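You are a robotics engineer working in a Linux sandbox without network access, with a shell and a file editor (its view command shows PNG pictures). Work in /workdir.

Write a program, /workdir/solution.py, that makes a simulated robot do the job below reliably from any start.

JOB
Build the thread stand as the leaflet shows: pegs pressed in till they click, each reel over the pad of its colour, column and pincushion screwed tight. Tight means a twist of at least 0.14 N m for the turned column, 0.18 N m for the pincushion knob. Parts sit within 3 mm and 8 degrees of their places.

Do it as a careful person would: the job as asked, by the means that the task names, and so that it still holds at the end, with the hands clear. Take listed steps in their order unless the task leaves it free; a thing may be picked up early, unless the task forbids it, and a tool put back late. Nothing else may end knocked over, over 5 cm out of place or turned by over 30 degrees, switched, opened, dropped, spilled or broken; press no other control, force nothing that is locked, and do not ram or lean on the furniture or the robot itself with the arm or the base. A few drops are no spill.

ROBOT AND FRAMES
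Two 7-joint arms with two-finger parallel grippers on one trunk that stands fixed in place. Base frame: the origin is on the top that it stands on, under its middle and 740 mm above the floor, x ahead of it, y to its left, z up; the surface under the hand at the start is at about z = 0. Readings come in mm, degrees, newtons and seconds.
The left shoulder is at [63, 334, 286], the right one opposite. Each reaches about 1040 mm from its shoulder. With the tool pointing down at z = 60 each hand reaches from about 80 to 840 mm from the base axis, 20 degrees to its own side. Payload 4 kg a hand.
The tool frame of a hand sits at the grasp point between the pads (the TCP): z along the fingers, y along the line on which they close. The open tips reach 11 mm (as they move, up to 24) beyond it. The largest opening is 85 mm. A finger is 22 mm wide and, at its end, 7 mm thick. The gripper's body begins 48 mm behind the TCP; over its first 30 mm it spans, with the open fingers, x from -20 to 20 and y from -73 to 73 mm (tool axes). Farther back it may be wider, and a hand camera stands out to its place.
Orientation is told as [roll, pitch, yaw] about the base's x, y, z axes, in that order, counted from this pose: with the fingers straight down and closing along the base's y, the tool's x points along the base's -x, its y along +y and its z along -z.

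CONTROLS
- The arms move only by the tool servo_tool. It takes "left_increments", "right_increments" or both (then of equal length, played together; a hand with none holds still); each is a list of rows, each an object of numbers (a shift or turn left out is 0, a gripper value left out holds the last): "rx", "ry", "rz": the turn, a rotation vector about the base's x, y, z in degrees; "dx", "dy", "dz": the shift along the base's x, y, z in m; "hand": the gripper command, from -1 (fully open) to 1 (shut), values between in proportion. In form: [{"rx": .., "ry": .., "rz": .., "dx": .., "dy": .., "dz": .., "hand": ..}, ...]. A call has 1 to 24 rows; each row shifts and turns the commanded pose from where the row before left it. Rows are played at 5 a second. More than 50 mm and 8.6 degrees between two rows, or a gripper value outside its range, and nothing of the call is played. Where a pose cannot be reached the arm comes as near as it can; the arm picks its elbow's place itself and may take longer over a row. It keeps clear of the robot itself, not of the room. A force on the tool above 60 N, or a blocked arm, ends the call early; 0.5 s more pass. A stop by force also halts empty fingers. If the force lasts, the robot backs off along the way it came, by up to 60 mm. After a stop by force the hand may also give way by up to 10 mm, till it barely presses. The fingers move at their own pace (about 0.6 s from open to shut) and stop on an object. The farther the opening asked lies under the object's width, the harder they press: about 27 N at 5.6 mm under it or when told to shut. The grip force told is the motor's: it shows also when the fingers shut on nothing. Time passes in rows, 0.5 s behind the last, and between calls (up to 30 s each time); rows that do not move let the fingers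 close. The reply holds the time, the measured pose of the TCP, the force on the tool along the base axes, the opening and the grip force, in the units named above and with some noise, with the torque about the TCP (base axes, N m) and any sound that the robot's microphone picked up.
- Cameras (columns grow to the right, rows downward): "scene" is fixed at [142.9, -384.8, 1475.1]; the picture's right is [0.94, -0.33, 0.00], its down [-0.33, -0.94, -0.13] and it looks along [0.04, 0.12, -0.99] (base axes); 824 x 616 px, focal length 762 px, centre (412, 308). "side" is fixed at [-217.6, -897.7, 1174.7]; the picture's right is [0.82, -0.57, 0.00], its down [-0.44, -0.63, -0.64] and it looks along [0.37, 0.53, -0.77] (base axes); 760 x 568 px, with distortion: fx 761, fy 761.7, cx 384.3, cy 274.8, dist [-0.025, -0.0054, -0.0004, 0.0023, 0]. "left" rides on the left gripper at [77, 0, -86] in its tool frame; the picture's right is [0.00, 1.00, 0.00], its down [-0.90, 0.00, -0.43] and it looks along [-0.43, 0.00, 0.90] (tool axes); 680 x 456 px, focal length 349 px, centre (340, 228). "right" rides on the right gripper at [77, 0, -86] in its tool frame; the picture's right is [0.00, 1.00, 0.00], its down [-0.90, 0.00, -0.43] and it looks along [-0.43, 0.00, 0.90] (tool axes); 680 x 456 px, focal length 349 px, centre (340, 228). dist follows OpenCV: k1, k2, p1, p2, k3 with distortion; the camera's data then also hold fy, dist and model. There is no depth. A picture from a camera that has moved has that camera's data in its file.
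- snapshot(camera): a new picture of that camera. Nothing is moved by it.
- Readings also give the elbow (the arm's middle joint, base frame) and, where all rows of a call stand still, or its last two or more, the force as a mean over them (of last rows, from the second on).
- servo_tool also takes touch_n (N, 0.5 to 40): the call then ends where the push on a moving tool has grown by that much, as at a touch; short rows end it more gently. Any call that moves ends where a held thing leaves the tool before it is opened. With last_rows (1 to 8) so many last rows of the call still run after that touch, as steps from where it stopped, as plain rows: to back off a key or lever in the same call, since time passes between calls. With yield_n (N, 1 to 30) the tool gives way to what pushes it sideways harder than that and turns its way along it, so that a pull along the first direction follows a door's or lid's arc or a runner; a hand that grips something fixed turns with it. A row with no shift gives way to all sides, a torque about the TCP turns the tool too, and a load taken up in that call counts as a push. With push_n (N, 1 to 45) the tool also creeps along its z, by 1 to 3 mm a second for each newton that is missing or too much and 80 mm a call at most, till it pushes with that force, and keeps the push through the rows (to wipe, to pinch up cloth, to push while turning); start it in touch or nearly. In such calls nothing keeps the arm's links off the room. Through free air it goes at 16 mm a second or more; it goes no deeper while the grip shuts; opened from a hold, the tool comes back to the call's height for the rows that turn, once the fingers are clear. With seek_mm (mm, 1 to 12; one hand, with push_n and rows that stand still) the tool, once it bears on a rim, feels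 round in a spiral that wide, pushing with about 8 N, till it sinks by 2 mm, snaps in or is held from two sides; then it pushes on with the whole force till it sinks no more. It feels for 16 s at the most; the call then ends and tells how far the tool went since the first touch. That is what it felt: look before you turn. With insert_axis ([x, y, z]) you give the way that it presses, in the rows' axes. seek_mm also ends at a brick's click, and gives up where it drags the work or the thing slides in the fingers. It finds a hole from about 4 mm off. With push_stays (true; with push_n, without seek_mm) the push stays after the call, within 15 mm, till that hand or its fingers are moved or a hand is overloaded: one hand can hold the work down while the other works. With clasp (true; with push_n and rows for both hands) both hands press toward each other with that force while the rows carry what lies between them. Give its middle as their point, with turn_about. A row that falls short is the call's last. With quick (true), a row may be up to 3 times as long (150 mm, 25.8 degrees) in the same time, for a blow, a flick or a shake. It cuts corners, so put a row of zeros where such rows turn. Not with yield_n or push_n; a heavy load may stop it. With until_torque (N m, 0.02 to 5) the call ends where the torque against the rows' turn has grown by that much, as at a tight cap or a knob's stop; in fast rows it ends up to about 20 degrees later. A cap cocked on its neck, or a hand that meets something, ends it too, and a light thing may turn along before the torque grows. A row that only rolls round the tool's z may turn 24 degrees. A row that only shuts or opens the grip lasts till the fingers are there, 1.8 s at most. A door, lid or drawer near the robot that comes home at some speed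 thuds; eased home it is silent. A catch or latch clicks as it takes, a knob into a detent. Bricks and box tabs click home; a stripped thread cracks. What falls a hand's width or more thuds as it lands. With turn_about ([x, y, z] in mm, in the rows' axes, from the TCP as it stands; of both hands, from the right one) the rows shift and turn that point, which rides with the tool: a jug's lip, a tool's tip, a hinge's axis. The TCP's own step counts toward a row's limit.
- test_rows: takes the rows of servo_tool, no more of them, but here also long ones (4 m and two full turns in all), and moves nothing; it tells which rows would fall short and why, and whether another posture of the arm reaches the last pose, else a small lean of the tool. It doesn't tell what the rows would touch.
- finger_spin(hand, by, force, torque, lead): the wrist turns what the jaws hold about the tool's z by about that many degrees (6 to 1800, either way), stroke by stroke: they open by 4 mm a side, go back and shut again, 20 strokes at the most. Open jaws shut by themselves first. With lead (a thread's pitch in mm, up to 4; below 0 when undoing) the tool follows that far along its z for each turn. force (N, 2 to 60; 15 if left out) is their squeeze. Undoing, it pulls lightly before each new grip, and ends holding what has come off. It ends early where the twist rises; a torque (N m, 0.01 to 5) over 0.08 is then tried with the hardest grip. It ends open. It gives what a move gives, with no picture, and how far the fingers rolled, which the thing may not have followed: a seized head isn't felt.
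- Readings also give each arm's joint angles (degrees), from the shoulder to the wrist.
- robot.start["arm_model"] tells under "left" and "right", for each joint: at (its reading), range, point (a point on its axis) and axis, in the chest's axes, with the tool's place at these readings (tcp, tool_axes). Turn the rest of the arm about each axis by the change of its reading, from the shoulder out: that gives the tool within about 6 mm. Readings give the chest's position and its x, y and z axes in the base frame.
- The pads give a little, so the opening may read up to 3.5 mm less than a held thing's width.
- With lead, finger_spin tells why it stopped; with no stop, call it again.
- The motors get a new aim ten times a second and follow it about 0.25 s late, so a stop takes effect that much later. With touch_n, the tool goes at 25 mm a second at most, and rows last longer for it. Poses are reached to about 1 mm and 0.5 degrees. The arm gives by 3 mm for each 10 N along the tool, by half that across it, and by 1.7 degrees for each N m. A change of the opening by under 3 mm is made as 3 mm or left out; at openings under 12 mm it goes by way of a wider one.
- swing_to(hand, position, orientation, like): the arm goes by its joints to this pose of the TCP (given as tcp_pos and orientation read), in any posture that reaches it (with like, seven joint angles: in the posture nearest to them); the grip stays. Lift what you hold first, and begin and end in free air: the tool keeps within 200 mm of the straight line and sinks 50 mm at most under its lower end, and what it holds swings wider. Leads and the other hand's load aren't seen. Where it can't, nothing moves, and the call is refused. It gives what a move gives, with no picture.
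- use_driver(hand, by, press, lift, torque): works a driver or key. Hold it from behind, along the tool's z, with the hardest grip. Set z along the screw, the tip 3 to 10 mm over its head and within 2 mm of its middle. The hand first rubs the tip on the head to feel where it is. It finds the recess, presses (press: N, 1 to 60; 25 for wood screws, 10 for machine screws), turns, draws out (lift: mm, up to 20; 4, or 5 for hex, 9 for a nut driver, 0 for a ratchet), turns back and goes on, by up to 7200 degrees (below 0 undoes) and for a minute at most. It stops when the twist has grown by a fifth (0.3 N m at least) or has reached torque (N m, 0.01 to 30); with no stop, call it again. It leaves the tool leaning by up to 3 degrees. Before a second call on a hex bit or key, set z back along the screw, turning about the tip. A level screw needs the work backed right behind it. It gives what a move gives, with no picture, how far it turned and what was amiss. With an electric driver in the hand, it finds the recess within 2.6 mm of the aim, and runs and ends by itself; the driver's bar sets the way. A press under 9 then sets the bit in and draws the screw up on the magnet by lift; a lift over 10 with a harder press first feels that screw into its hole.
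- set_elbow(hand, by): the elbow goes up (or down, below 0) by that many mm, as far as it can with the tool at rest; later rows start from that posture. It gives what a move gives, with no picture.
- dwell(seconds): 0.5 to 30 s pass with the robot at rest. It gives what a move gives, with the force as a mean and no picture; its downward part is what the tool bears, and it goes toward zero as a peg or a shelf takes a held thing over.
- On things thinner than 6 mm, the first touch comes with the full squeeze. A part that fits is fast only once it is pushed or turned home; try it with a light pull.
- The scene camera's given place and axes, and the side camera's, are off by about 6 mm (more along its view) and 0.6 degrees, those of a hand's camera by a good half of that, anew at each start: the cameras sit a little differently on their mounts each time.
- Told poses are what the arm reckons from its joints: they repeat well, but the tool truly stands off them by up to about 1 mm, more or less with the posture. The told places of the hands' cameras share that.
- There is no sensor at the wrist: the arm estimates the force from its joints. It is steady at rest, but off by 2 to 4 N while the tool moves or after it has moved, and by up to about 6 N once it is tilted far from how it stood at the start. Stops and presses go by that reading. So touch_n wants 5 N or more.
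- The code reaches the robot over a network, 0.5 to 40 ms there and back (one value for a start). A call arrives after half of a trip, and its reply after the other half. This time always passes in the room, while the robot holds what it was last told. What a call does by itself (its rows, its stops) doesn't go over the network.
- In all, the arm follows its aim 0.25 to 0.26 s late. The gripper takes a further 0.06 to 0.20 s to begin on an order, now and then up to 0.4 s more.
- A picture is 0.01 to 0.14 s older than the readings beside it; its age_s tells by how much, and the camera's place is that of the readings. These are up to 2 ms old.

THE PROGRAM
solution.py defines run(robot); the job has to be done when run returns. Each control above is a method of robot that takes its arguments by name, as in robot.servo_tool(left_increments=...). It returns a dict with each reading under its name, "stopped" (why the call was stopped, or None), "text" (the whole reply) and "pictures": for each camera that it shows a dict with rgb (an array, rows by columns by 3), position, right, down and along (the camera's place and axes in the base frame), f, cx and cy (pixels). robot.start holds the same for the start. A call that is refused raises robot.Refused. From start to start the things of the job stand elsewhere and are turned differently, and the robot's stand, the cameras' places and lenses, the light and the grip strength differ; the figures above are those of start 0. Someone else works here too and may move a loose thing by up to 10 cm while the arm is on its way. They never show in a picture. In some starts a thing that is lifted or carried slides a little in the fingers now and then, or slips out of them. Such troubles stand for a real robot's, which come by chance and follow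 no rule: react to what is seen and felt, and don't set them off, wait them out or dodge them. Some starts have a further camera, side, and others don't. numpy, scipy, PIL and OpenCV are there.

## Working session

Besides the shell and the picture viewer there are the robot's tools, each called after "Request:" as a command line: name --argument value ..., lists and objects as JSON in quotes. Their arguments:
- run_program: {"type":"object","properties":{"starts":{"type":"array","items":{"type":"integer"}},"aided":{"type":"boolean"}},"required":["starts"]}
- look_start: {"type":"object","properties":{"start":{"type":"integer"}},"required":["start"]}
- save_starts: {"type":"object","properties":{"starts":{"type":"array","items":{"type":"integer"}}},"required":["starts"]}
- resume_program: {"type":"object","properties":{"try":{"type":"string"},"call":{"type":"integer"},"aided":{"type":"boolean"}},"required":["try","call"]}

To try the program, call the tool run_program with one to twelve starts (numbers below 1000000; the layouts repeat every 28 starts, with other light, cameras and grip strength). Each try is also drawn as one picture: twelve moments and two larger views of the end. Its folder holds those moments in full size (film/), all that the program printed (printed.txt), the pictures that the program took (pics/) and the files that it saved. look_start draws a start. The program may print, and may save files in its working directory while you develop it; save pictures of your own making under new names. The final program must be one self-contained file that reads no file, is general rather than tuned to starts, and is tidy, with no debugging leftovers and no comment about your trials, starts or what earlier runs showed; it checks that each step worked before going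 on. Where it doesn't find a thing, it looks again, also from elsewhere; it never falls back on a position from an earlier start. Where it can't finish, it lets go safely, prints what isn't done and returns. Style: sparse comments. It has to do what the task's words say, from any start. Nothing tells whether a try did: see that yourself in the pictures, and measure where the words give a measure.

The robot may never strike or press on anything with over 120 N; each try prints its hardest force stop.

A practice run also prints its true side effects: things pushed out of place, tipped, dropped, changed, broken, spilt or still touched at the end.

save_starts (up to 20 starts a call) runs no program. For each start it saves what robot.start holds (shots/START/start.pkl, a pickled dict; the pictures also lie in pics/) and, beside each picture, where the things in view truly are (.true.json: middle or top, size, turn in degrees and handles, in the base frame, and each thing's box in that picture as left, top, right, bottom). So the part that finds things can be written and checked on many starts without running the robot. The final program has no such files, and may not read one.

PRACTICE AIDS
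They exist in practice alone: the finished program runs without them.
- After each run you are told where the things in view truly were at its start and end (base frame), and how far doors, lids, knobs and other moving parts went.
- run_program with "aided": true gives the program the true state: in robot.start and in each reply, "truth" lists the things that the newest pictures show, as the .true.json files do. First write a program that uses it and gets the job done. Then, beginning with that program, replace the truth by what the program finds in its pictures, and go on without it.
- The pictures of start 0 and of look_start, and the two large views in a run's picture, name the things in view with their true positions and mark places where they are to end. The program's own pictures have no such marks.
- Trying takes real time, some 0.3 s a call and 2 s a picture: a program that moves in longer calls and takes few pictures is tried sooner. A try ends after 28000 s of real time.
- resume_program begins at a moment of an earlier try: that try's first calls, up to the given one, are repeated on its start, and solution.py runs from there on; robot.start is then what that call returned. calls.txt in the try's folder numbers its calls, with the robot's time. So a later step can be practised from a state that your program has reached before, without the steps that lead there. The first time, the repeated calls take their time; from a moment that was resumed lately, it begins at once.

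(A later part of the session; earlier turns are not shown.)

```bash
cd /workdir/dev; cat p2c_scene.py p4_plan.py dbg.py
```

```text
# ---------------------------------------------------------------- the scene

class Step:
    """A part and its pad (None: the middle); the heights at which it enters, comes to rest and is home."""

    def __init__(self, name, shape, pad, entry, rest, home=None, twist=None):
        self.name, self.shape, self.pad = name, shape, pad
        self.entry, self.rest, self.home, self.twist = entry, rest, home or rest, twist

    def __str__(self):
        return f'peg in the {self.pad} pad' if self.shape is PEG else self.name

    def on(self, foot, height):
        return Thing(self.name, self.shape, foot.place(self.pad) + UP * height)


# The leaflet's order; within a stage it is free.
STAGES = ([Step('peg', PEG, c, PAD_TOP, FOOT_TOP) for c in COLOURS],
          [Step(c + ' reel', REELS[c], c, 90.0, PAD_TOP) for c in COLOURS],
          [Step('column', COLUMN, None, STUD_TOP, 27.0, FOOT_TOP, twist=0.25)],
          [Step('dish', DISH, None, 131.0, 107.0)],
          [Step('knob', KNOB, None, 131.0, 130.0, 123.0, twist=0.35)])
STEPS = [step for stage in STAGES for step in stage]


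class Scene:
    """Where things are believed to be. A loose part is a list: the part, then its socket if it has one."""

    def __init__(self):
        self.ground = self.foot = None
        self.loose, self.sockets, self.mounted = [], [], {}

    def stand(self, foot=None, without=None):
        foot = foot or self.foot
        return foot.pieces() + [step.on(foot, height) for step, height in self.mounted.items() if step is not without]

    def things(self, without=None):
        everything = self.stand() + self.sockets + [thing for part in self.loose for thing in part]
        return [thing for thing in everything if thing is not without]

    def near(self, thing, reach=170):
        return [other for other in self.things(thing) if gap(other.middle, thing.middle) < reach]

    def find_foot(self, views):
        postures = [self.stand(Foot([0, 0, 0], turn)) for turn in np.arange(0, 360, 10.0)]
        for _, things, chosen, _ in candidates(postures, views, self.ground, [], 2)[:1]:
            if likeness(things, chosen, self.ground)[0] > 0.7:
                self.foot = Foot(things[0].base, heading(things[1].base - things[0].base))
                for slack in (7.0, 3.0):
                    self.fit_foot(chosen, slack=slack)
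                return True
        return False

    def fit_foot(self, views, others=(), slack=4.0, eye=None, without=None):
        """Corrects the foot's place, and the camera's if its eye is given; False if the foot is not there."""
        def foot(x):
            return Foot(self.foot.base + [x[0], x[1], 0], self.foot.turn + x[2])

        spread = [slack] * 3 + ([3, 3, 7, 0.35, 0.35, 0.35] if eye else [])
        x, _, support = fit(lambda x: self.stand(foot(x), without), spread, views, others, slack, trimmed=bool(eye))
        if support > 0.5:
            self.foot = foot(x)
            if eye:
                eye.trim = eye.trim + x[3:]
        return support > 0.5

    def find_parts(self, views, wanted):
        """Looks for the loose parts of the wanted names."""
        self.loose, known = [], self.stand()
        explain(known, views, self.ground)

        def keep(parts):
            for part in parts:
                self.loose.append(part)
                known.extend(part)
                explain(part, views, self.ground)

        def look_for(name, shape):
            count = wanted.count(name)
            keep([entry[0] for entry in (sightings(name, shape, views, self.ground, known, count + 5) if count else [])[:count]])

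        for name, shape in (('dish', DISH), ('knob', KNOB), ('column', COLUMN)):
            look_for(name, shape)
        keep([[reel] for reel in sort_reels([c for c in COLOURS if c + ' reel' in wanted], views, self.ground, known)])
        look_for('peg', PEG)


# ---------------------------------------------------------------- planning

SPINS = np.arange(0.0, 360.0, 15.0)
LYING_SPINS = (0.0, 15.0, 165.0, 180.0, 195.0, 345.0)
LEAFLET_SLOPE = 0.5


class Room:
    """What one arm has to keep clear of: the ground, the things and the rest of the robot."""

    def __init__(self, arm, ground, robot, things):
        self.arm, self.ground, self.robot = arm, ground, np.concatenate(robot)
        self.things = np.concatenate([thing.cloud() for thing in things])

    def clearance(self, pose, opening, closing_to=None, held=None):
        """The least room that the hand, and what it holds, has left after the margins."""
        p, R = pose
        boxes = hand_boxes(opening, closing_to)
        corners = p + box_corners([boxes[0] * [1, 0, 1] - boxes[1] * [0, 1, 0], boxes[1]]) @ R.T
        rest = corners[1:].reshape(-1, 3)
        tips = p + np.mgrid[-11:12:11, -1:2:2, 0:1].reshape(3, -1).T @ np.diag([1, boxes[1][0, 1], 0]) @ R.T + boxes[1][0, 2] * R[:, 2]
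        room = [10 * (tips[:, 2] - self.ground.height(tips) - 0.8).min() + 2, (rest[:, 2] - self.ground.height(rest, 30)).min() - 2,
                self.inside(corners.reshape(-1, 3))]
        for cloud, margin in ((self.things, np.array([2.5, 3, 4, 5, 6, 8, 7, 8])), (self.robot, 10)):
            local = (cloud - p) @ R
            local = local[(abs(local[:, :2]) < 140).all(1) & (local[:, 2] < 60)]
            if len(local):
                room.append((box_distance(local, boxes) - margin).min())
        if held is not None:
            load = held.carried(pose)
            local = (np.concatenate([self.things, self.robot]) - load.middle) @ frame(load.axis)
            out = np.maximum([np.hypot(*local[:, :2].T) - load.shape.radius, abs(local[:, 2]) - load.shape.height / 2], 0)
            room += [np.hypot(*out).min() - 8, load.cloud()[:, 2].min() - BOARD_TOP - 6]
        return min(room)

    def inside(self, points, radius=0.0):
        """The least distance to the side walls and the leaflet's slope."""
        g = self.ground
        far = g.far + LEAFLET_SLOPE * np.minimum(points[..., 2], 300) - points[..., 0]
        return min(far.min(), points[..., 1].min() - g.right - 10, g.left - 10 - points[..., 1].max()) - radius

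    def fits(self, poses):
        """Whether the joints allow the poses, one after the other, with the links inside the room."""
        p, R = (np.array(column) for column in zip(*poses))
        q, elbow, wrist = self.arm.posture(p, R)
        return (np.isfinite(self.arm.strain(p, R)).all() and (abs(np.diff(q, axis=0)) < 60).all()
                and self.inside(np.stack([elbow, wrist]), 45) > 0)

    def route(self, a, b, opening, held=None):
        """A free way from a to b: across at the lowest height that will do, else by a detour; None if there is none."""
        ends = [(pose[0], min(self.clearance(pose, opening, held=held) - 0.5, 0)) for pose in (a, b)]

        def free(poses):
            margins = (min(8, *(least + np.linalg.norm(pose[0] - p) / 5 for p, least in ends)) for pose in poses)
            return self.fits(poses) and all(self.clearance(pose, opening, held=held) > margin for pose, margin in zip(poses, margins))

        def through(stops):
            legs = [self.arm.arc(p, q) for p, q in zip(stops, stops[1:])]
            return [pose for leg in legs for pose in leg + leg[-1:]][:-1]

        if ends[1][1] < -2:
            return None
        first = max(min(a[0][2], 220), b[0][2])
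        for height in np.arange(first, first + 90, 22):
            stops = [(np.append(pose[0][:2], height), pose[1]) for pose in (a, b)]
            legs = [Arm.line(a, stops[0]), self.arm.arc(*stops), Arm.line(stops[1], b)]
            if height < 311 and all(free(leg) for leg in legs):
                return [pose for leg in legs for pose in leg + leg[-1:]][:-1]
        stops = self.detour(a, b, lambda p, q: free(self.arm.arc(p, q)))
        return stops and through(stops)

    def detour(self, a, b, joined):
        """Stops between a and b, found by growing branches from both ends toward easy postures."""
        chance, trees = np.random.default_rng(0), ([[a]], [[b]])
        for k in range(240):
            tree, facing = trees[k % 2], trees[1 - k % 2]
            branch = tree[chance.integers(len(tree))]
            v = self.arm.polar(branch[-1])
            v += (np.array([430, v[1], 215, 0, 0, v[5]]) - v) * chance.random(6) * 0.8 + chance.normal(size=6) * [35, 9, 20, 6, 6, 20]
            stop = self.arm.from_polar(v)
            if v[2] < 310 and joined(branch[-1], stop):
                tree.append(branch + [stop])
                for other in (facing[0], facing[chance.integers(len(facing))]):
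                    if joined(stop, other[-1]):
                        return (tree[-1] + other[::-1])[::1 - 2 * (k % 2)]
        return None

    def shaft(self, pose, way, length, opening, closing_to=None):
        """The clearance along a straight approach that ends at the pose; below zero if it is not free."""
        poses = [(pose[0] + way * s, pose[1]) for s in np.linspace(0, length, int(length / 22) + 2)]
        room = self.clearance(pose, opening, closing_to)
        if room < 0 or not self.fits(poses):
            return -1.0
        return min([room] + [self.clearance(q, opening) for q in poses[1:]])

    def placings(self, held, target):
        """Free poses that put the held part where the target is, with their costs and spins, the easiest first."""
        found = []
        for spin in SPINS if target.tilt < 50 else LYING_SPINS:
            pose = set_down(held, target, spin)
            cost = float(self.arm.strain(*pose)) + abs(self.arm.posture(*pose)[0][6]) / 300
            if np.isfinite(cost) and pose[1][2, 2] < -0.4:
                room = self.shaft(pose, UP, rise(held), Grasp.opening(held.shape), held.shape.width)
                if room >= 0:
                    found.append((cost + np.exp(-room / 4), spin, pose))
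        return sorted(found, key=lambda entry: entry[0])

    def grasps(self, thing, leans, seats):
        """Free grasps with their costs and poses, roughly the easiest first."""
        found, arm, down = [], self.arm, thing.tilt > 50
        flips = (False, True) if thing.shape.reversible and down else (False,)
        for choice in itertools.product(flips, seats, LYING_SPINS if down else SPINS, leans):
            grasp = Grasp(arm, thing, *choice)
            pose, bite = grasp.reach(thing, self.ground)
            if pose[1][2, 2] < -0.4 and bite > min(thing.shape.width / 3, 4):
                cost = float(arm.strain(*pose)) + abs(arm.posture(*pose)[0][6]) / 300 + angle(-pose[1][:, 2], UP) / 100
                cost += 3 * abs(pose[1][2, 1]) + abs(abs(grasp.lean) - 45) / 50 if down else abs(grasp.lean) / 25
                if np.isfinite(cost):
                    found.append((cost, grasp, pose))
        for cost, grasp, pose in sorted(found, key=lambda entry: entry[0]):
            room = self.shaft(pose, Grasp.way(pose), rise(thing), Grasp.opening(thing.shape), thing.shape.width)
            if room >= 0:
                yield cost + np.exp(-room / 4), grasp, pose

    def transfers(self, thing, targets, leans, seats, most=8):
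        """Grasps, each with the target that it serves best and their joint cost."""
        found, options, counts = [], {}, {}
        for cost, grasp, pose in self.grasps(thing, leans, seats):
            key = grasp.lean, grasp.seat
            if key not in options:
                held = grasp.orient(thing).relative(pose)
                options[key] = [(option, target) for target in targets for option in self.placings(held, target)[:4]]
            counts[key] = counts.get(key, 0) + 1
            if options[key] and counts[key] <= 4:
                costs = [option[0] + np.linalg.norm(rotvec(option[2][1] @ pose[1].T)) / 300 for option, _ in options[key]]
                found.append((cost + min(costs), grasp, options[key][int(np.argmin(costs))][1]))
                if len(found) >= most:
                    break
        return found


class Grasp:
    """A way to take a part: where along its axis, the turn about that axis, and the tool's lean from it."""

    def __init__(self, arm, thing, flip, seat, spin, lean):
        self.arm, self.flip, self.seat, self.spin, self.lean = arm, flip, seat, spin, lean
        self.axes = frame(self.orient(thing).axis) @ about(UP, spin)

    def orient(self, thing):
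        return thing.flipped() if self.flip else thing

    def reach(self, thing, ground):
        """The hand's pose, kept off the ground and the dish's floor, and how far the pads then overlap the axis."""
        thing = self.orient(thing)
        shape, tip = thing.shape, tip_reach(thing.shape.width)
        R = align(self.axes[:, 2], thing.axis) @ self.axes @ about(SIDEWAYS, -self.lean) @ DOWNWARD
        p = thing.base + thing.axis * self.seat - R[:, 2] * (tip - 12)
        spread = np.linspace(shape.width / 2, self.opening(shape) / 2 + 8, 3)
        tips = p + np.array([[x, side * y, tip] for x in (-11, 11) for side in (-1, 1) for y in spread]) @ R.T
        back = max((ground.height(tips) + 1.0 - tips[:, 2]).max() / max(-R[2, 2], 0.3), 0)
        if shape is DISH:
            back = max(back, (4.5 - (tips - thing.base) @ thing.axis).max())
        lean = np.radians(abs(self.lean))
        bite = (12 - back) * np.sin(lean) + 11 * abs(np.cos(lean)) if thing.tilt > 50 else 12 - back
        return (p - R[:, 2] * back, R), bite

    def pose(self, thing, ground):
        return self.reach(thing, ground)[0]

    @staticmethod
    def opening(shape):
        return shape.width + (18 if shape is KNOB else 13)

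    @staticmethod
    def way(pose):
        """The direction from which the open fingers come: from above, along their faces."""
        y = pose[1][:, 1]
        return unit(UP - y * y[2])


def rise(thing):
    """How far above its grasp the hand looks at a part, and lifts it to."""
    return 75.0 if thing.shape in (PEG, COLUMN) else 65.0


def set_down(held, target, spin):
    """The pose that puts the held part where the target is, with the hand turned by spin about the part."""
    R = frame(target.axis) @ about(UP, spin) @ DOWNWARD @ align(held.axis, -UP)
    return target.base - R @ held.base, R


# ---- development log
import os, pickle, traceback, time as _time
np.set_printoptions(precision=1, suppress=True, linewidth=200)
_log = open('log.txt', 'w', buffering=1)
_S = dict(link=None, truth=[], n=0)
def LOG(*a): print('[%.0f]' % _S['link'].now['time_s'], *a, file=_log)
_call = Link.call
def _c(self, name, **k):
    _S['link'] = self
    r = _call(self, name, **k)
    if name != 'test_rows': _S['n'] += 1
    if name == 'snapshot':
        _S['truth'] = r.get('truth') or []; _S['pic'] = _S.get('pic', 0) + 1
        LOG('   pic', _S['pic'], k['camera'])
    heard = [l for l in r['text'].splitlines() if l.startswith('heard')]
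    h = k.get('hand') or next((x.split('_')[0] for x in k if x.endswith('increments')), None)
    if name == 'test_rows':
        if 'fall short' in r['text'] or not _S.get('tr'): LOG('   test_rows', r['text'][:300].replace('\n', ' | ')); _S['tr'] = 1
    elif h and (r['stopped'] or heard or name != 'servo_tool' or len(k) > 1):
        LOG('   #%d' % _S['n'], name, h[0], {a: b for a, b in k.items() if 'incr' not in a and a not in ('hand', 'like', 'position', 'orientation')}, np.array(r[h + '_tcp_pos']), 'F', np.array(r[h + '_ft_force']), 'Tz %.2f' % r[h + '_torque'][2], 'w', r[h + '_width'], (r['stopped'] or '')[:75], heard or '',
            [l for l in r['text'].splitlines() if l.startswith(('fingers', 'strokes', 'stopped:'))] if name == 'finger_spin' else '')
    return r
Link.call = _c
def _tr(thing):
    key = {'peg': 'peg', 'column': 'column', 'dish': 'dish', 'knob': 'knob', 'foot': 'foot'}.get(thing.name, thing.name.split()[0] + ' cotton')
    c = [t for t in _S['truth'] if key in t['name']]
    mid = thing.middle
    if not c: return '%s %s t%.1f' % (thing.name, mid, thing.tilt)
    t = min(c, key=lambda t: np.linalg.norm(np.array(t['centre']) - mid))
    return '%s %s t%.1f err %s tt%d' % (thing.name, mid, thing.tilt, mid - t['centre'], t['tilt'])
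def _wrap(owner, name, after=None, before=None):
    f = owner[name] if isinstance(owner, dict) else getattr(owner, name)
    def g(*a, **k):
        if before: before(*a, **k)
        r = f(*a, **k)
        if after: after(r, *a, **k)
        return r
    if isinstance(owner, dict): owner[name] = g
    else: setattr(owner, name, g)
_G = run.__globals__
_fit = fit
def _f(*a, **k):
    r = _fit(*a, **k); _S.setdefault('sup', []).append(round(float(r[2]), 2)); return r
_G['fit'] = _f
def _sup():
    s = _S.get('sup', []); _S['sup'] = []; return s[-12:]
_wrap(_G, 'best_refit', lambda r, *a: LOG('  refit', _tr(r[0][0]), 'S%.2f' % r[1], 'moved', r[0][0].middle - a[0][0].middle, len(_sup())))
_wrap(_G, 'fit_held', lambda r, held, view, *a: LOG('  held', _tr(r.carried(view.pose)), 'base', r.base, 'was', held.base, 'tilt %.1f' % heading(np.array([-r.axis[2], r.axis[0]])), _sup()))
_wrap(_G, 'fit_height', lambda r, *a: LOG('  height %.1f' % r[0].base[2], _tr(r[0]), _sup()))
_wrap(Scene, 'fit_foot', lambda r, s, *a, **k: LOG('  foot', _tr(s.foot.pieces()[0]), 'turn %.1f' % s.foot.turn, _sup(), k['eye'].trim if k.get('eye') else ''), lambda *a, **k: _sup())
_wrap(Scene, 'find_parts', lambda r, s, *a: LOG('  parts', len(s.loose), *['%s%s/%.0f' % (p[0].name[:4], p[0].middle.round(), p[0].tilt) for p in s.loose], 'ground', s.ground.right, s.ground.left, s.ground.far, len(_sup())))
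_wrap(Job, 'install', before=lambda j, step: LOG('STEP', step, 'call', _S['n']))
_wrap(Job, 'survey', before=lambda j: LOG('SURVEY', 'call', _S['n']))
_wrap(Job, 'close_in', before=lambda j, g, p: LOG(' grasp', g.arm.name, 'spin', g.spin, 'lean', g.lean, g.flip, g.seat, 'astray %.0f' % g.arm.elbow_astray()))
_wrap(Job, 'carry', lambda r, j, arm, t, c: LOG(' carried', t.base, 'spin', r, 'w', arm.read('width'), 'q', arm.read('joint angles').round()))
_wrap(Job, 'press', before=lambda j, arm, s, f: LOG(' press', arm.name, f))
_wrap(Job, 'regrip', before=lambda j, arm, s: LOG(' regrip'))
_wrap(Job, 'put_down', before=lambda j, arm, t: LOG(' put_down', t.base, t.axis))
_wrap(Room, 'route', lambda r, room, a, b, *x, **k: r is None and LOG('   no route', room.arm.name, a[0], b[0]))
_wrap(Job, 'recover', before=lambda j: LOG('TROUBLE', traceback.format_exc().splitlines()[-1], [l.split(', ')[-1] for l in traceback.format_exc().splitlines() if 'File' in l]))
_run = run
def run(robot):
    t0 = _time.time()
    try: _run(robot)
    except Exception: print(traceback.format_exc()[-900:])
    print('sim %.0f s, real %.0f s' % (_S['link'].now['time_s'], _time.time() - t0))
```

```bash
cd /workdir/dev; cat p2a_view.py p2b_find.py
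```

```text
# ---------------------------------------------------------------- cameras

class Eye:
    """What is learnt about a hand's camera: how it sits off its told place, and its colour cast."""

    def __init__(self):
        self.trim = np.zeros(6)
        self.tints = np.zeros((160, 160))
        self.level = np.log(125.0)


class View:
    """A hand camera's picture. Its maps (clear, labels, odds) have half the picture's size."""

    def __init__(self, picture, eye, pose, opening, bodies):
        self.picture, self.eye, self.pose, self.opening = picture, eye, pose, opening
        self.rgb = picture['rgb']
        self.size = np.array(self.rgb.shape[1::-1])
        self.told = np.column_stack([picture[k] for k in ('right', 'down', 'along')])
        fingers = [pose[0] + box_corners(corners) @ pose[1].T for corners in self.hand()]
        self.clear = ~self.silhouette(fingers + bodies, 3)
        self.clear[[0, -1]] = self.clear[:, [0, -1]] = False
        self.labels = self.odds = None

    def silhouette(self, bodies, border):
        mask = np.zeros(self.size[::-1] // 2, np.uint8)
        for body in bodies:
            body = body[(body - self.picture['position']) @ self.told[:, 2] > 10]
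            if len(body) > 2:
                cv2.fillConvexPoly(mask, cv2.convexHull((self.project(body) // 2).astype(np.int32)), 1)
        return cv2.dilate(mask, np.ones((border, border), np.uint8)).astype(bool)

    def hand(self):
        low, high = hand_boxes(self.opening)
        return [np.array([a, b]) * [1, side, 1] for a, b in zip(low[:4], high[:4]) for side in (1, -1)]

    def camera(self, trim=0.0):
        trim = self.eye.trim + trim
        return self.picture['position'] + self.told @ trim[:3], self.told @ Rotation.from_rotvec(trim[3:], degrees=True).as_matrix()

    def project(self, points, trim=0.0):
        place, axes = self.camera(trim)
        q, lens = (points - place) @ axes, self.picture
        x, y = (np.clip(q[..., i] / np.maximum(q[..., 2], 1), -5, 5) for i in (0, 1))
        if lens.get('dist') is not None:
            k1, k2, p1, p2, k3 = lens['dist']
            r2 = np.minimum(x * x + y * y, 2)
            k = 1 + r2 * (k1 + r2 * (k2 + r2 * k3))
            x, y = x * k + 2 * p1 * x * y + p2 * (r2 + 2 * x * x), y * k + p1 * (r2 + 2 * y * y) + 2 * p2 * x * y
        return np.stack([x * lens['f'] + lens['cx'] - 0.5, y * lens.get('fy', lens['f']) + lens['cy'] - 0.5], -1)

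    def below(self, height):
        """Where each pixel's ray meets a level plane."""
        place, axes = self.camera()
        rows, columns = 2 * np.indices(self.clear.shape, np.float32) + 1
        lens = self.picture
        rays = np.dstack([columns - lens['cx'], rows - lens['cy'], 0 * rows + lens['f']]) @ axes.T.astype(np.float32)
        return place.astype(np.float32) + rays * np.float32(place[2] - height) / np.maximum(-rays[..., 2:], 1)

    def cells(self, uv):
        """The maps' rows and columns at these picture points."""
        return tuple(np.moveaxis(np.clip((uv + 0.5) // 2, 0, self.size // 2 - 1).astype(int), -1, 0)[::-1])

    def sees(self, points, things):
        """Which points are in the picture and hidden by neither the hand nor the things."""
        place = self.camera()[0]
        uv = self.project(points)
        seen = ((uv > 4) & (uv < self.size - 5)).all(1)
        start, rays = (place - self.pose[0]) @ self.pose[1], (points - place) @ self.pose[1]
        for corners in self.hand():
            cuts = (corners[:, None] - start) / np.where(abs(rays) < 1e-9, 1e-9, rays)
            enter, leave = cuts.min(0).max(1), cuts.max(0).min(1)
            seen &= ~((enter < leave) & (enter < 1) & (leave > 0))
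        for thing in things:
            if seen.any():
                seen[seen] = ~thing.hides(points[seen], place)
        return seen

    def edges(self, uv, normals, reach):
        """Contrast along each normal, in steps of half a pixel."""
        steps = np.arange(-reach - 1, reach + 1.01, 0.5)
        across = normals[:, ::-1] * [1, -1]
        lines = (uv[:, None, None] + across[:, None, None] * np.array([-1.0, 0, 1])[:, None, None]
                 + normals[:, None, None] * steps[:, None]).astype(np.float32)
        colours = cv2.remap(self.rgb, lines.reshape(len(uv), -1, 2), None, cv2.INTER_CUBIC, borderMode=cv2.BORDER_REPLICATE)
        colours = colours.reshape(len(uv), 3, -1, 3).mean(1) @ np.array([[1 / 3, 1.3, 0], [1 / 3, -1.3, -1.3], [1 / 3, 0, 1.3]])
        change = colours[:, 4:] - colours[:, :-4]
        return steps[2:-2], np.linalg.norm(change, axis=2) / (colours[..., 0].mean(1, keepdims=True) + 25)


def contour(thing, place, step):
    """Points and tangents of the rims and of the outline, seen from a place."""
    axes, shape = frame(thing.axis), thing.shape
    eye = (place - thing.base) @ axes
    points, tangents = [], []
    for r, z in shape.rims:
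        n = int(np.clip(2 * np.pi * r / step, 10, 72))
        turns = (np.arange(n) + 0.5) * 360 / n
        points.append(flat(turns) * r + UP * z)
        tangents.append(flat(turns + 90))
    for a, b in zip(shape.corners, shape.corners[1:]):
        dr, dz = b - a
        cosine = (a[0] + dr / dz * (eye[2] - a[1])) / max(np.hypot(*eye[:2]), 1e-6) if dz > 2 else 1
        if abs(cosine) < 0.97:
            n = int(np.ceil(dz / step))
            r, z = (a + (b - a) * ((np.arange(n) + 0.5) / n)[:, None]).T
            for out in flat(heading(eye) + np.degrees(np.arccos(cosine)) * np.array([1, -1])):
                points.append(out * r[:, None] + UP * z[:, None])
                tangents.append(np.tile(unit(out * dr + UP * dz), (n, 1)))
    return thing.base + np.concatenate(points) @ axes.T, np.concatenate(tangents) @ axes.T


def fit(build, spread, views, others=(), slack=3.0, trimmed=False):
    """Moves the things that build(x) gives until their contours lie on the pictures' edges.

    x starts at zero with the given spread; if trimmed, its last six numbers adjust the camera.
    Returns x, its uncertainty, and the share of the contours that found an edge.
    """
    spread = np.array(spread, float)
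    x, nudges = np.zeros(len(spread)), np.diag(np.full(len(spread), 0.05))
    for width in slack * np.array([1, 0.7, 0.45, 0.3, 0, 0]):
        variants = [(build(v), v[-6:] if trimmed else 0.0) for v in [x, *(x + nudges)]]
        things, trim = variants[0]
        found = []
        for view in views:
            place = view.camera(trim)[0]
            scale = view.picture['f'] / np.linalg.norm(things[0].middle - place)
            lines = [contour(thing, place, 5 / scale) for thing in things]
            points, tangents = (np.concatenate(column) for column in zip(*lines))
            seen = view.sees(points, [*things, *others])
            if seen.sum() < 8:
                continue
            uv = np.array([view.project(np.concatenate([new.base + (line[0] - old.base) @ align(old.axis, new.axis).T
                                                        for line, old, new in zip(lines, things, moved)])[seen], shift)
                           for moved, shift in variants])
            normals = unit(view.project(points[seen] + tangents[seen] * 0.2, trim) - uv[0])[:, ::-1] * [1, -1]
            blur = max(width * scale, 1.0)
            steps, contrast = view.edges(uv[0], normals, np.ceil(2 * blur) + 1)
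            inner = contrast[:, 1:-1]
            peaks = (inner >= contrast[:, :-2]) & (inner >= contrast[:, 2:])
            best = (peaks * np.sqrt(inner) * np.exp(-0.5 * (steps[1:-1] / blur) ** 2)).argmax(1) + 1
            before, at, after = (contrast[np.arange(len(best)), best + k] for k in (-1, 0, 1))
            miss = steps[best] + 0.25 * np.clip((after - before) / np.maximum(2 * at - before - after, 1e-6), -1, 1)
            strength = np.clip((at - 0.04) / 0.15, 0, 1) * peaks.any(1)
            found.append((((uv[1:] - uv[0]) * normals).sum(2).T / 0.05, miss, strength, np.full(len(miss), 0.6 * blur)))
        if not found:
            return x, spread, 0.0
        slopes, miss, strength, scatter = (np.concatenate(column) for column in zip(*found))
        change = np.zeros(len(x))
        for _ in range(4):
            weights = strength / (scatter ** 2 + (miss - slopes @ change) ** 2) / 3
            firmness = slopes.T @ (slopes * weights[:, None]) + np.diag(spread ** -2)
            change = np.linalg.solve(firmness, slopes.T @ (weights * miss) - x / spread ** 2)
        x = x + change
    support = np.mean(np.minimum(2 * strength, 1) * (abs(miss - slopes @ change) < 1.0))
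    return x, np.sqrt(np.diag(np.linalg.inv(firmness))), support


# ---------------------------------------------------------------- finding things

NAMES = list(MATERIALS)
CELL = 5.0
CELLS = np.moveaxis(np.mgrid[-80:640:CELL, -1000:1100:CELL, 0:1][..., 0], 0, -1)


def tones(view):
    soft = cv2.resize(view.rgb.astype(np.float32), view.clear.shape[::-1], interpolation=cv2.INTER_AREA) + 4
    return np.log(soft[..., 0] / soft[..., 1]), np.log(soft[..., 2] / soft[..., 1]), np.log(soft.mean(2))


def note_tints(view):
    """Counts the tints of the ground before the robot, from which the camera's cast follows."""
    a, b, _ = tones(view)
    ground = view.below(0)
    front = view.clear & (abs(ground[..., 0] - 220) < 200) & (abs(ground[..., 1]) < 450)
    view.eye.tints += np.histogram2d(a[front], b[front], 160, [[-0.8, 0.8]] * 2)[0]


def cast(eye):
    mass = np.sqrt(ndimage.gaussian_filter(eye.tints, 1.5))
    votes = sum(weight * ndimage.shift(mass, -100 * np.array(MATERIALS[name][:2]), order=1)
                for name, weight in (('table', 1.5), ('tray', 1), ('wood', 1)))[45:115, 45:115]
    return (np.array(np.unravel_index(votes.argmax(), votes.shape)) - 34.5) / 100


def likelihoods(view):
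    a, b, light = tones(view)
    a, b = (tone - np.float32(shift) for tone, shift in zip((a, b), cast(view.eye)))
    table = view.clear & (np.hypot(a - MATERIALS['table'][0], b - MATERIALS['table'][1]) < 0.03)
    if table.sum() > 1000:
        view.eye.level = np.median(light[table])
    light -= view.eye.level
    for a0, b0, light0, rich, hue, bright in MATERIALS.values():
        cos, sin = (float(f(np.arctan2(b0, a0))) for f in (np.cos, np.sin))
        da, db = a - a0, b - b0
        far = ((da * cos + db * sin) / rich) ** 2 + ((db * cos - da * sin) / hue) ** 2 + ((light - light0) / bright) ** 2
        yield (1 + far / 6) ** -4.5 / (rich * hue * bright) + 0.5


def labels(view):
    if view.labels is None:
        view.labels, best = np.zeros(view.clear.shape, np.uint8), 0
        for number, chance in enumerate(likelihoods(view)):
            view.labels[chance > best] = number
            best = np.maximum(best, chance)
    return view.labels


def odds(view, ground):
    """For each material and pixel, tenths of the log odds that it shows this material and not the ground."""
    if view.odds is None:
        chances = np.array([chance.astype(np.float16) for chance in likelihoods(view)])
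        table, tray, wood = (chances[NAMES.index(name)] for name in ('table', 'tray', 'wood'))
        bare = np.maximum(np.maximum(table, tray), wood * ground.on_board('wood', view.below(BOARD_TOP), 6))
        other = 0.8 * bare.astype(np.float32) + 0.2 * chances.mean(0, np.float32)
        view.odds = np.array([(10 * np.clip(np.log(chance / other), -2, 3) * view.clear).astype(np.int8) for chance in chances])
    return view.odds


def explain(things, views, ground):
    """Takes the colours of known things out of the odds, so that nothing else is found in them."""
    for view, thing in itertools.product(views, things):
        row, column = np.nonzero(view.silhouette([thing.cloud()], 5))
        shown = odds(view, ground)[:, row, column]
        own = np.maximum(shown[np.unique(thing.shape.patches[3])].max(0), 0)
        view.odds[:, row, column] = np.maximum(shown - own, np.minimum(shown, -3))


class Ground:
    """The table's side edges, the leaflet's lower edge and the two boards, as the views show them."""

    def __init__(self, views):
        votes, seen = np.zeros((len(NAMES), *CELLS.shape[:2])), np.zeros(CELLS.shape[:2])
        for view in views:
            cells = view.cells(view.project(CELLS + UP * BOARD_TOP / 2))
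            votes += view.clear[cells] & (labels(view)[cells] == np.arange(len(NAMES))[:, None, None])
            seen += view.clear[cells]
        share = dict(zip(NAMES, votes / np.maximum(seen, 1)))
        x, y = CELLS[:, 0, 0], CELLS[0, :, 1]
        table = (share['table'] > 0.4)[x > 100].sum(0) * CELL
        strips, _ = ndimage.label(ndimage.binary_closing(table > 50, np.ones(65)))
        span = y[strips == np.bincount(strips[abs(y) < 330]).argmax()]
        self.right, self.left = min(span.min(), -380), max(span.max(), 380)
        inside = (CELLS[..., 1] > self.right) & (CELLS[..., 1] < self.left)
        self.boards = {}
        for name in ('tray', 'wood'):
            mask = ndimage.binary_fill_holes(ndimage.binary_closing(inside & (share[name] > 0.4), np.ones((3, 3))))
            patches, count = ndimage.label(ndimage.binary_opening(mask, np.ones((10, 10))))
            if count:
                patch = CELLS[patches == 1 + np.bincount(patches.ravel())[1:].argmax()]
                middle, size, turn = cv2.minAreaRect(patch[:, :2].astype(np.float32))
                self.boards[name] = np.array(middle), np.array(size) / 2 + CELL / 2, about(UP, turn)[:2, :2]
        paper = ndimage.binary_closing(share['white pad'] + share['white'] + share['steel'] > 0.5, np.ones((1, 9)))
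        rows = x[((paper & inside & (abs(CELLS[..., 1] - self.middle()) < 300)).sum(1) * CELL > 150) & (x > 250)]
        self.far = max(self.corners()[:, 0].max(), rows.min() - 25 if len(rows) else 0)

    def corners(self):
        signs = np.array([[1, 1], [1, -1], [-1, 1], [-1, -1]])
        return np.concatenate([middle + (signs * half) @ axes.T for middle, half, axes in self.boards.values()] or [[[300, 0]]])

    def middle(self):
        return self.corners()[:, 1].mean()

    def on_board(self, name, points, margin):
        if name not in self.boards:
            return np.zeros(points.shape[:-1], bool)
        middle, half, axes = self.boards[name]
        return (abs((points[..., :2] - middle) @ axes) < half + margin).all(-1)

    def height(self, points, margin=4.0):
        return BOARD_TOP * (self.on_board('tray', points, margin) | self.on_board('wood', points, margin))

    def holds(self, points, margin=0.0):
        y = points[..., 1]
        return (points[..., 0] < self.far + 25 - margin) & (y > self.right + margin) & (y < self.left - margin)

    def spots(self):
        """Places on the bare table, away from its edges and the boards."""
        cells = CELLS[::5, ::5].reshape(-1, 3)
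        return cells[self.holds(cells, 80) & (self.height(cells, 40) == 0) & (cells[:, 0] > 80)]


def evidence(things, view, ground, shifts, others=()):
    """The things' patches that the view shows: their area, and their summed odds at each shift along the ground."""
    place = view.camera()[0]
    columns = []
    for thing in things:
        points, normals, areas, materials = thing.shape.patches
        axes = frame(thing.axis)
        points = thing.base + points @ axes.T
        facing = (unit(place - points) * (normals @ axes.T)).sum(1)
        columns.append([column[facing > 0.1] for column in (points, areas * facing, materials)])
    points, areas, materials = (np.concatenate(column) for column in zip(*columns))
    seen = view.sees(points, [*things, *others])
    middle = things[0].middle
    row, column = view.cells(view.project(points[seen]) + (view.project(middle + shifts) - view.project(middle))[:, None])
    return areas[seen].sum(), odds(view, ground)[materials[seen], row, column] @ areas[seen] / 10


def best_views(views, point, others, most=4):
    """The nearest views that show the point."""
    probes = point + 12 * np.concatenate([flat(np.arange(4) * 90.0), [UP]])
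    shown = [(view.sees(probes, others).mean() / np.linalg.norm(view.camera()[0] - point), i) for i, view in enumerate(views)]
    return [views[i] for worth, i in sorted(shown, reverse=True)[:most] if worth > 0]


def likeness(things, views, ground, others=()):
    """The mean odds over what the views show of the things, and that area."""
    area, total = np.sum([[area, total[0]] for area, total in
                          (evidence(things, view, ground, np.zeros((1, 3)), others) for view in views)], 0)
    return total / max(area, 1.0), area / len(views)


def seeds(shape, views, ground, others, most):
    """Places where the views show the shape's chief material."""
    found, region = np.zeros(CELLS.shape[:2]), ground.holds(CELLS, 15) & (CELLS[..., 0] > -40)
    places = CELLS[region] + UP * ground.height(CELLS[region], 0)[:, None]
    for height in {shape.height / 2, min(shape.radius, shape.height / 2)}:
        votes, seen = 0.0, 0.5
        for view in views:
            cells = view.cells(view.project(places + UP * height))
            votes, seen = votes + np.maximum(odds(view, ground)[NAMES.index(shape.key)][cells] - 5, 0), seen + view.clear[cells]
        found[region] = np.maximum(found[region], votes / seen)
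    found = ndimage.gaussian_filter(found, max(shape.radius / 2, 3) / CELL)
    for other in others:
        found[gap(CELLS, other.middle) < 0.8 * other.shape.radius * (other.shape is not DISC)] = 0
    peaks = (found == ndimage.maximum_filter(found, 5)) & (found > 1) & region
    return CELLS[peaks][np.argsort(-found[peaks])[:most]]


def candidates(postures, views, ground, others, most):
    """For each likely place the best of the postures (lists of things round the origin), the best first."""
    shape = postures[0][0].shape
    step = np.clip(shape.radius / 7, 2.0, 4.0)
    shifts = np.mgrid[-6:7, -6:7, 0:1].reshape(3, -1).T * step
    found = []
    for seed in seeds(shape, views, ground, others, most):
        seed = seed + UP * ground.height(seed, 0)
        near = [other for other in others if gap(other.middle, seed) < 160]
        chosen = best_views(views, seed + UP * shape.height / 2, [other for other in near if other.shape is not DISC])
        options = []
        for posture in postures if chosen else []:
            things = [thing.at(thing.base + seed) for thing in posture]
            total = sum(evidence(things, view, ground, shifts, near)[1] for view in chosen) / len(chosen)
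            options.append((total.max(), [thing.at(thing.base + shifts[total.argmax()]) for thing in things], chosen, near))
        found += sorted(options, key=lambda option: -option[0])[:1]
    return sorted(found, key=lambda option: -option[0])


def lying(name, shape, turn):
    """The part on its side round the origin."""
    axis = about(flat(turn), shape.lies) @ UP
    lowest = (shape.corners @ [-np.hypot(*axis[:2]), axis[2]]).min()
    return Thing(name, shape, -axis * [1, 1, 0] * shape.height / 2 - UP * lowest, axis)


def resting(name, shape):
    """The ways in which a loose part can stand or lie round the origin."""
    yield [Thing(name, shape, np.zeros(3))] + [Thing('socket', SOCKET, np.zeros(3))] * (shape is PEG)
    if shape.lies:
        yield from ([lying(name, shape, turn)] for turn in np.arange(0, 180 if shape.reversible else 360, 15.0))


def refine(things, views, others, shift=3.0, rise=2.0, tilt=8.0):
    """Fits a part, and whatever stands upright with it, to the edges."""
    part, axes = things[0], frame(things[0].axis)

    def build(x):
        axis = unit(part.axis + axes[:, :2] @ np.radians(x[3:]))
        return [part.at(part.middle + x[:3] - axis * part.shape.height / 2, axis)] + [t.at(t.base + x[:3]) for t in things[1:]]

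    x, _, support = fit(build, [shift, shift, rise, tilt, tilt], views, others, slack=shift)
    return build(x), support


def best_refit(part, view, others):
    """Fits a loose part in a close view; a reel or the dish may turn out to lean on something."""
    thing = part[0]
    guesses = [part]
    if thing.shape is DISH or (thing.shape in REELS.values() and thing.tilt < 50):
        lean = 7.0 if thing.shape is DISH else 13.0
        axes = [UP, *(about(flat(turn), lean) @ UP for turn in (0.0, 90.0, 180.0, 270.0))]
        guesses += [[thing.at(thing.middle - axis * thing.shape.height / 2, axis)] for axis in axes]
    fits = [refine(refine(guess, [view], others, 4.0, 1.5, 4.0)[0], [view], others, 1.5, 1.0, 2.0) for guess in guesses]
    return max(fits, key=lambda entry: entry[1] + 0.03 * (entry is fits[0]))


def fit_held(held, view, touched=False):
    """Where the part lies between the pads, allowing that it may have slid down; a touch has settled how far."""
    down, pads = -unit(view.pose[1][2] * [1, 0, 1]), UP * (tip_reach(held.shape.width) - 10)
    fits = []
    for slide in (0,) if touched else (0, 4, 8, 12, 17, -4):
        def build(x):
            turn = about(SIDEWAYS, x[3])
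            shift = np.cross(down, SIDEWAYS) * x[0] + SIDEWAYS * x[1] + down * (slide + x[2])
            return [held.at(pads + turn @ (held.base - pads) + shift, turn @ held.axis).carried(view.pose)]

        x, _, support = fit(build, [2.0 if touched else 1.0, 0.4, 0.6 if touched else 1.5, 2.0], [view])
        fits.append((support - 0.04 * (slide != 0), build(x)[0].relative(view.pose)))
    return max(fits, key=lambda entry: entry[0])[1]


def fit_height(thing, view, others, span):
    """How high a part sits on its upright axis, and the support for that."""
    fits = []
    for lift in np.arange(0, span + 1, 4.0):
        x, _, support = fit(lambda x: [thing.at(thing.base + UP * lift + x)], [0.4, 0.4, 2.0], [view], others, 2.0)
        fits.append((thing.at(thing.base + UP * lift + x), support))
    return max(fits, key=lambda entry: entry[1] + 0.04 * (entry is fits[0]))


def sightings(name, shape, views, ground, others, most=6):
    """The places that show such a part in colour and outline, the clearest first: its things, views and neighbours."""
    found = []
    for _, things, chosen, near in candidates(list(resting(name, shape)), views, ground, others, most):
        things, support = refine(things, chosen, near)
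        like, area = likeness(things, chosen, ground, near)
        if support > (0.55 if shape is PEG else 0.45) and like > 0:
            found.append((support * (like + 0.5) * np.sqrt(area * len(chosen)), things, chosen, near))
    return distinct([entry[1:] for entry in sorted(found, key=lambda entry: -entry[0])])


def distinct(found):
    kept = []
    for entry in found:
        part = entry[0][0]
        if all(gap(part.middle, other[0][0].middle) > part.shape.radius + 8 for other in kept):
            kept.append(entry)
    return kept


def sort_reels(colours, views, ground, others):
    """The reels of these colours; each colour goes to the reel that it suits best, given the rest."""
    found = distinct([entry for c in colours for entry in sightings(c + ' reel', REELS[c], views, ground, others)])
    reels = [[Thing(c + ' reel', REELS[c], things[0].base, things[0].axis) for c in colours] for things, _, _ in found]
    likes = np.array([[likeness([reel], chosen, ground, near)[0] for reel in row] for row, (_, chosen, near) in zip(reels, found)])
    pairs = zip(*linear_sum_assignment(likes, maximize=True)) if found else []
    return [reels[i][k] for i, k in pairs if likes[i, k] > max(0, likes[i].max() - 0.3)]
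```

```bash
cd /workdir/runs; ls 011_start68 011_start77; cut -c1-260 011_start68/log.txt | head -90
```

```text
011_start68:
calls.txt
film
film.png
log.txt
pics
printed.txt
solution.py

011_start77:
calls.txt
film
film.png
log.txt
pics
printed.txt
solution.py
[12]    #3 swing_to r {} [ 359.8 -279.9  310. ] F [-0.7  0.1 -0.9] Tz -0.18 w 85.2   
[24]    #6 swing_to l {} [359.7 280.1 310. ] F [-0.8 -0.5 -1.3] Tz 0.09 w 85.2   
[24] SURVEY call 6
[26]    pic 1 left
[27]    pic 2 left
[29]    pic 3 left
[30]    pic 4 left
[32]    pic 5 right
[34]    pic 6 right
[36]    pic 7 right
[37]    pic 8 right
[39]    pic 9 right
[41]    pic 10 right
[41]   foot foot [ 360.5 -146.    17.5] t0.0 err [ 3.5 -2.  -0.5] tt0 turn -98.9 [0.56] 
[41]   foot foot [ 360.5 -146.2   17.5] t0.0 err [ 3.5 -2.2 -0.5] tt0 turn -99.0 [0.55] 
[46]    test_rows every row is in reach
[50]    pic 11 left
[54]    pic 12 left
[60]    pic 13 left
[60]   foot foot [ 357.8 -144.1   17.5] t0.0 err [ 0.8 -0.1 -0.5] tt0 turn -98.8 [0.92] [ 5.5  2.2  0.2 -0.1  0.  -0.1]
[60]   foot foot [ 357.8 -144.1   17.5] t0.0 err [ 0.8 -0.1 -0.5] tt0 turn -98.8 [0.92] [ 5.6  2.3  0.2 -0.1 -0.  -0.1]
[69]    pic 14 right
[73]    pic 15 right
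[79]    pic 16 right
[79]   foot foot [ 358.6 -143.6   17.5] t0.0 err [ 1.6  0.4 -0.5] tt0 turn -98.6 [0.94] [-0.8  1.7 -5.7 -0.3 -0.2 -0.1]
[79]   foot foot [ 358.6 -143.6   17.5] t0.0 err [ 1.6  0.4 -0.5] tt0 turn -98.6 [0.94] [-0.8  1.6 -5.7 -0.3 -0.2 -0. ]
[79]   parts 13 dish[ 317. -507.   16.]/1 knob[ 397. -334.   32.]/1 colu[ 301. -329.   62.]/0 red [297. 193.  30.]/1 gree[372. 262.  22.]/1 yell[270. 124.  30.]/1 blue[137.  -8.  21.]/0 whit[144. 207.  21.]/1 peg[ 227. -430.   42.]/1 peg[ 227. -380.   42.]/0 p
[79] STEP peg in the red pad call 42
[98]  grasp left spin 120.0 lean 0 False 54 astray 21
[98]    pic 17 left
[98]   refit peg [ 225.8 -330.2   41.4] t0.7 err [ 0.8 -0.2 -0.6] tt0 S0.90 moved [-0.9 -0.6  0.5] 2
[103]    #49 servo_tool l {'touch_n': 7.0} [ 225.7 -329.8   73.1] F [-0.5 -0.2  0.3] Tz 0.04 w 20.4   
[108]  carried [ 350.4 -198.    22. ] spin 300.0 w 7.6 q [ 55.  50. -12.  66.  10.  66.  -7.]
[108]    pic 18 left
[108]   held peg [ 350.2 -196.1   87.8] t1.5 err [-0.8  0.9 -4.2] tt1 base [-2.7  0.3 69.2] was [-0.2  0.  65.9] tilt 1.7 [0.75, 0.82, 0.67, 0.61, 0.67, 0.81]
[108]   foot foot [ 357.3 -144.    17.5] t0.0 err [ 0.3 -0.  -0.5] tt0 turn -98.7 [0.91] 
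[111]    #55 servo_tool l {'touch_n': 7.0} [ 350.  -198.6  104.8] F [ 0.7  0.7 -0.7] Tz 0.16 w 7.6   
[114]    #59 servo_tool l {'touch_n': 7.0} [ 349.6 -198.9   95.5] F [-2.4  0.4  0.2] Tz 0.03 w 7.6 stopped in row 5 (left hand): the force on the tool changed by as much as w  
[115]    #60 servo_tool l {'touch_n': 14.0} [ 349.6 -199.    88.8] F [ 0.7 -0.6  2.1] Tz 0.02 w 7.6   
[120]    pic 19 left
[120]   foot foot [ 357.5 -144.1   17.5] t0.0 err [ 0.5 -0.1 -0.5] tt0 turn -98.7 [0.92] 
[120]   height 23.4 peg [ 348.9 -198.6   57.4] t0.0 err [-0.1  0.4  0.4] tt0 [0.93, 0.93, 0.77]
[120]  press left 30.0
[127]    #71 servo_tool l {'touch_n': 7.0} [ 349.2 -198.4  115. ] F [-0.9  0.5  0.8] Tz -0.07 w 0.0 stopped in row 5 (left hand): the force on the tool changed by as much as w  
[130]    #72 servo_tool l {'push_n': 30.0} [ 350.8 -201.5  113.3] F [-1.2  5.7 30.4] Tz 0.07 w 0.0  ['heard: snap'] 
[132]    pic 20 left
[132]   foot foot [ 357.7 -144.3   17.5] t0.0 err [ 0.7 -0.3 -0.5] tt0 turn -98.7 [0.92] 
[132]   height 21.8 peg [ 349.3 -198.9   55.8] t0.0 err [ 0.3  0.1 -0.2] tt0 [0.92, 0.9, 0.73]
[132] STEP peg in the yellow pad call 75
[135]  grasp left spin 90.0 lean 10 False 54 astray 34
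[135]    pic 21 left
[135]   refit peg [ 225.8 -379.8   41.8] t0.9 err [ 0.8 -0.8 -0.2] tt0 S0.88 moved [-0.8 -0.2  0. ] 2
[140]    #79 servo_tool l {'touch_n': 7.0} [ 225.4 -377.2   72.9] F [0.3 0.6 1.7] Tz 0.08 w 20.8   
[146]  carried [ 406.9 -168.9   22. ] spin 300.0 w 8.0 q [ 47.  44. -12.  78.  10.  49.  -1.]
[146]    pic 22 left
[146]   held peg [ 407.  -168.3   90.6] t0.7 err [ 0.   0.7 -0.4] tt1 base [-9.6 -0.  65.7] was [-9.2  0.  65.8] tilt 10.3 [0.89, 0.86, 0.82, 0.72, 0.66, 0.76]
[146]   foot foot [ 357.7 -144.2   17.5] t0.0 err [ 0.7 -0.2 -0.5] tt0 turn -98.7 [0.88] 
[148]    #85 servo_tool l {'touch_n': 7.0} [ 406.1 -166.5  101.2] F [-0.1 -0.1  0.8] Tz -0.09 w 8.0   
[152]    #89 servo_tool l {'touch_n': 7.0} [ 406.4 -167.    89.4] F [-0.6  1.6  2.6] Tz -0.17 w 8.0 stopped in row 5 (left hand): the force on the tool changed by as much as w  
[157]    pic 23 left
[157]   foot foot [ 357.7 -144.2   17.5] t0.0 err [ 0.7 -0.2 -0.5] tt0 turn -98.7 [0.88] 
[157]   height 22.9 peg [ 406.7 -168.9   56.9] t0.0 err [ 0.7  0.1 -0.1] tt0 [0.87, 0.89, 0.79]
[157]  press left 30.0
[164]    #100 servo_tool l {'touch_n': 7.0} [ 407.5 -168.8  115.1] F [0.1 0.1 1.2] Tz 0.07 w 0.0 stopped in row 5 (left hand): the force on the tool changed by as much as w  
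[167]    #101 servo_tool l {'push_n': 30.0} [ 409.7 -173.6  113.7] F [-3.1  2.5 29.7] Tz 0.08 w 0.0   
[169]    pic 24 left
[169]   foot foot [ 357.8 -144.1   17.5] t0.0 err [ 0.8 -0.1 -0.5] tt0 turn -98.8 [0.88] 
[169]   height 24.5 peg [ 406.5 -169.1   58.5] t0.0 err [ 0.5 -0.1  1.5] tt0 [0.65, 0.72, 0.6]
[169]  press left 44.0
[175]    #109 servo_tool l {'touch_n': 7.0} [ 407.8 -168.8  115.1] F [0.3 0.8 1.2] Tz 0.02 w 0.0 stopped in row 5 (left hand): the force on the tool changed by as much as w  
[178]    #110 servo_tool l {'push_n': 44.0} [ 410.6 -172.2  113.7] F [-5.2  9.1 43.5] Tz -0.04 w 0.0   
[178] TROUBLE <run_path>.Trouble: the left arm fell short ['in build', 'in g', 'in install', 'in click', 'in <genexpr>', 'in g', 'in press', 'in travel']
[180] STEP peg in the yellow pad call 112
[182]    pic 25 left
[182]   foot foot [ 357.6 -144.1   17.5] t0.0 err [ 0.6 -0.1 -0.5] tt0 turn -98.8 [0.88] 
[182]   height 23.9 peg [ 406.5 -169.2   57.9] t0.0 err [ 0.5 -0.2  0.9] tt0 [0.79, 0.83, 0.66]
[182]  press left 30.0
[186]    #117 servo_tool l {'touch_n': 7.0} [ 407.5 -169.8  115. ] F [-0.2  0.5  1.8] Tz 0.02 w 0.0 stopped in row 5 (left hand): the force on the tool changed by as much as w  
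[189]    #118 servo_tool l {'push_n': 30.0} [ 408.9 -172.3  113.3] F [-3.5  5.4 29.9] Tz -0.07 w 0.0  ['heard: snap'] 
[191]    pic 26 left
[191]   foot foot [ 357.8 -144.1   17.5] t0.0 err [ 0.8 -0.1 -0.5] tt0 turn -98.8 [0.9] 
[191]   height 22.3 peg [ 406.8 -168.9   56.3] t0.0 err [0.8 0.1 0.3] tt0 [0.83, 0.82, 0.67]
[191] STEP peg in the green pad call 121
[200]  grasp right spin 195.0 lean -20 False 54 astray 7
[200]    pic 27 right
[200]   refit peg [ 225.9 -428.7   41.6] t0.5 err [ 0.9  0.3 -0.4] tt0 S0.98 moved [-1.   0.8 -0.4] 2
[204]    #126 servo_tool r {'touch_n': 7.0} [ 229.2 -429.9   72.6] F [-0.3  0.5 -0.5] Tz -0.01 w 20.4   
[211]  carried [ 396.5 -105.1   22. ] spin 45.0 w 7.6 q [ 27.  41. -16.  89.  12.  72.  -1.]
[211]    pic 28 right
[211]   held peg [ 396.2 -105.5   90.7] t0.1 err [ 1.2 -0.5 -0.3] tt0 base [18.6  0.5 62.6] was [18.7 -0.  62.5] tilt -19.9 [0.93, 0.84, 0.58, 0.6, 0.58, 0.8]
```

```bash
cd /workdir/runs; cut -c1-330 011_start77/log.txt | head -60
```

```text
[10]    #3 swing_to r {} [ 360.1 -280.2  310.1] F [-0.1 -0.4  0.1] Tz 0.18 w 85.1   
[22]    #6 swing_to l {} [359.9 280.1 310. ] F [ 0.4 -0.3 -0.8] Tz 0.01 w 85.1   
[22] SURVEY call 6
[23]    pic 1 left
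[25]    pic 2 left
[27]    pic 3 left
[28]    pic 4 left
[30]    pic 5 right
[32]    pic 6 right
[34]    pic 7 right
[35]    pic 8 right
[37]    #23 servo_tool l {} [346.2 435.  310.4] F [ 0.4 -3.6  0.7] Tz -0.06 w 84.8 stopped in row 6 (left hand): the force on the tool passed its limit at 60   
[37] TROUBLE <run_path>.Trouble: the left arm was stopped: stopped in row 6 (left hand): the force on the tool passed its limit at 60 N (the readings are from after the stop); the commanded pose is now the measured one ['in build', 'in g', 'in survey', 'in sweep', 'in travel']
[37] SURVEY call 23
[39]    pic 9 left
[41]    pic 10 left
[43]    pic 11 left
[44]    pic 12 left
[46]    pic 13 right
[48]    pic 14 right
[50]    pic 15 right
[51]    pic 16 right
[53]    #40 servo_tool l {} [353.5 434.  316.8] F [-1.1 -6.   1.9] Tz 0.12 w 84.8 stopped in row 7 (left hand): the arm was blocked (forearm on something out  
[53] TROUBLE <run_path>.Trouble: the left arm was stopped: stopped in row 7 (left hand): the arm was blocked (forearm on something outside); the commanded pose is now the measured one ['in build', 'in g', 'in survey', 'in sweep', 'in travel']
[53] SURVEY call 40
[56]    pic 17 left
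[58]    pic 18 left
[60]    pic 19 left
[61]    pic 20 left
[63]    pic 21 right
[64]    pic 22 right
[66]    pic 23 right
[67]    pic 24 right
[70]    #57 servo_tool l {} [352.  433.4 314.6] F [-1.9 -8.5  1.5] Tz 0.17 w 84.4 stopped in row 7 (left hand): the arm was blocked (hand on something outsid  
[70] TROUBLE <run_path>.Trouble: the left arm was stopped: stopped in row 7 (left hand): the arm was blocked (hand on something outside); the commanded pose is now the measured one ['in build', 'in g', 'in survey', 'in sweep', 'in travel']
[70] SURVEY call 57
[72]    pic 25 left
[75]    pic 26 left
[77]    pic 27 left
[78]    pic 28 left
[80]    pic 29 right
[82]    pic 30 right
[83]    pic 31 right
[85]    pic 32 right
[87]    #75 servo_tool l {} [353.3 434.2 317. ] F [-2.4 -6.8  0.8] Tz 0.25 w 84.4 stopped in row 7 (left hand): the arm was blocked (forearm on something out  
[87] TROUBLE <run_path>.Trouble: the left arm was stopped: stopped in row 7 (left hand): the arm was blocked (forearm on something outside); the commanded pose is now the measured one ['in build', 'in g', 'in survey', 'in sweep', 'in travel']
[87] SURVEY call 75
[90]    pic 33 left
[92]    pic 34 left
[94]    pic 35 left
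[95]    pic 36 left
[98]    pic 37 right
[99]    pic 38 right
[101]    pic 39 right
[102]    pic 40 right
[104]    #93 servo_tool l {} [353.7 434.1 316.9] F [-2.3 -7.8  0.9] Tz 0.24 w 84.4 stopped in row 7 (left hand): the arm was blocked (hand on something outsid  
[104] TROUBLE <run_path>.Trouble: the left arm was stopped: stopped in row 7 (left hand): the arm was blocked (hand on something outside); the commanded pose is now the measured one ['in build', 'in g', 'in survey', 'in sweep', 'in travel']
[104] SURVEY call 93
[107]    pic 41 left
[108]    pic 42 left
```

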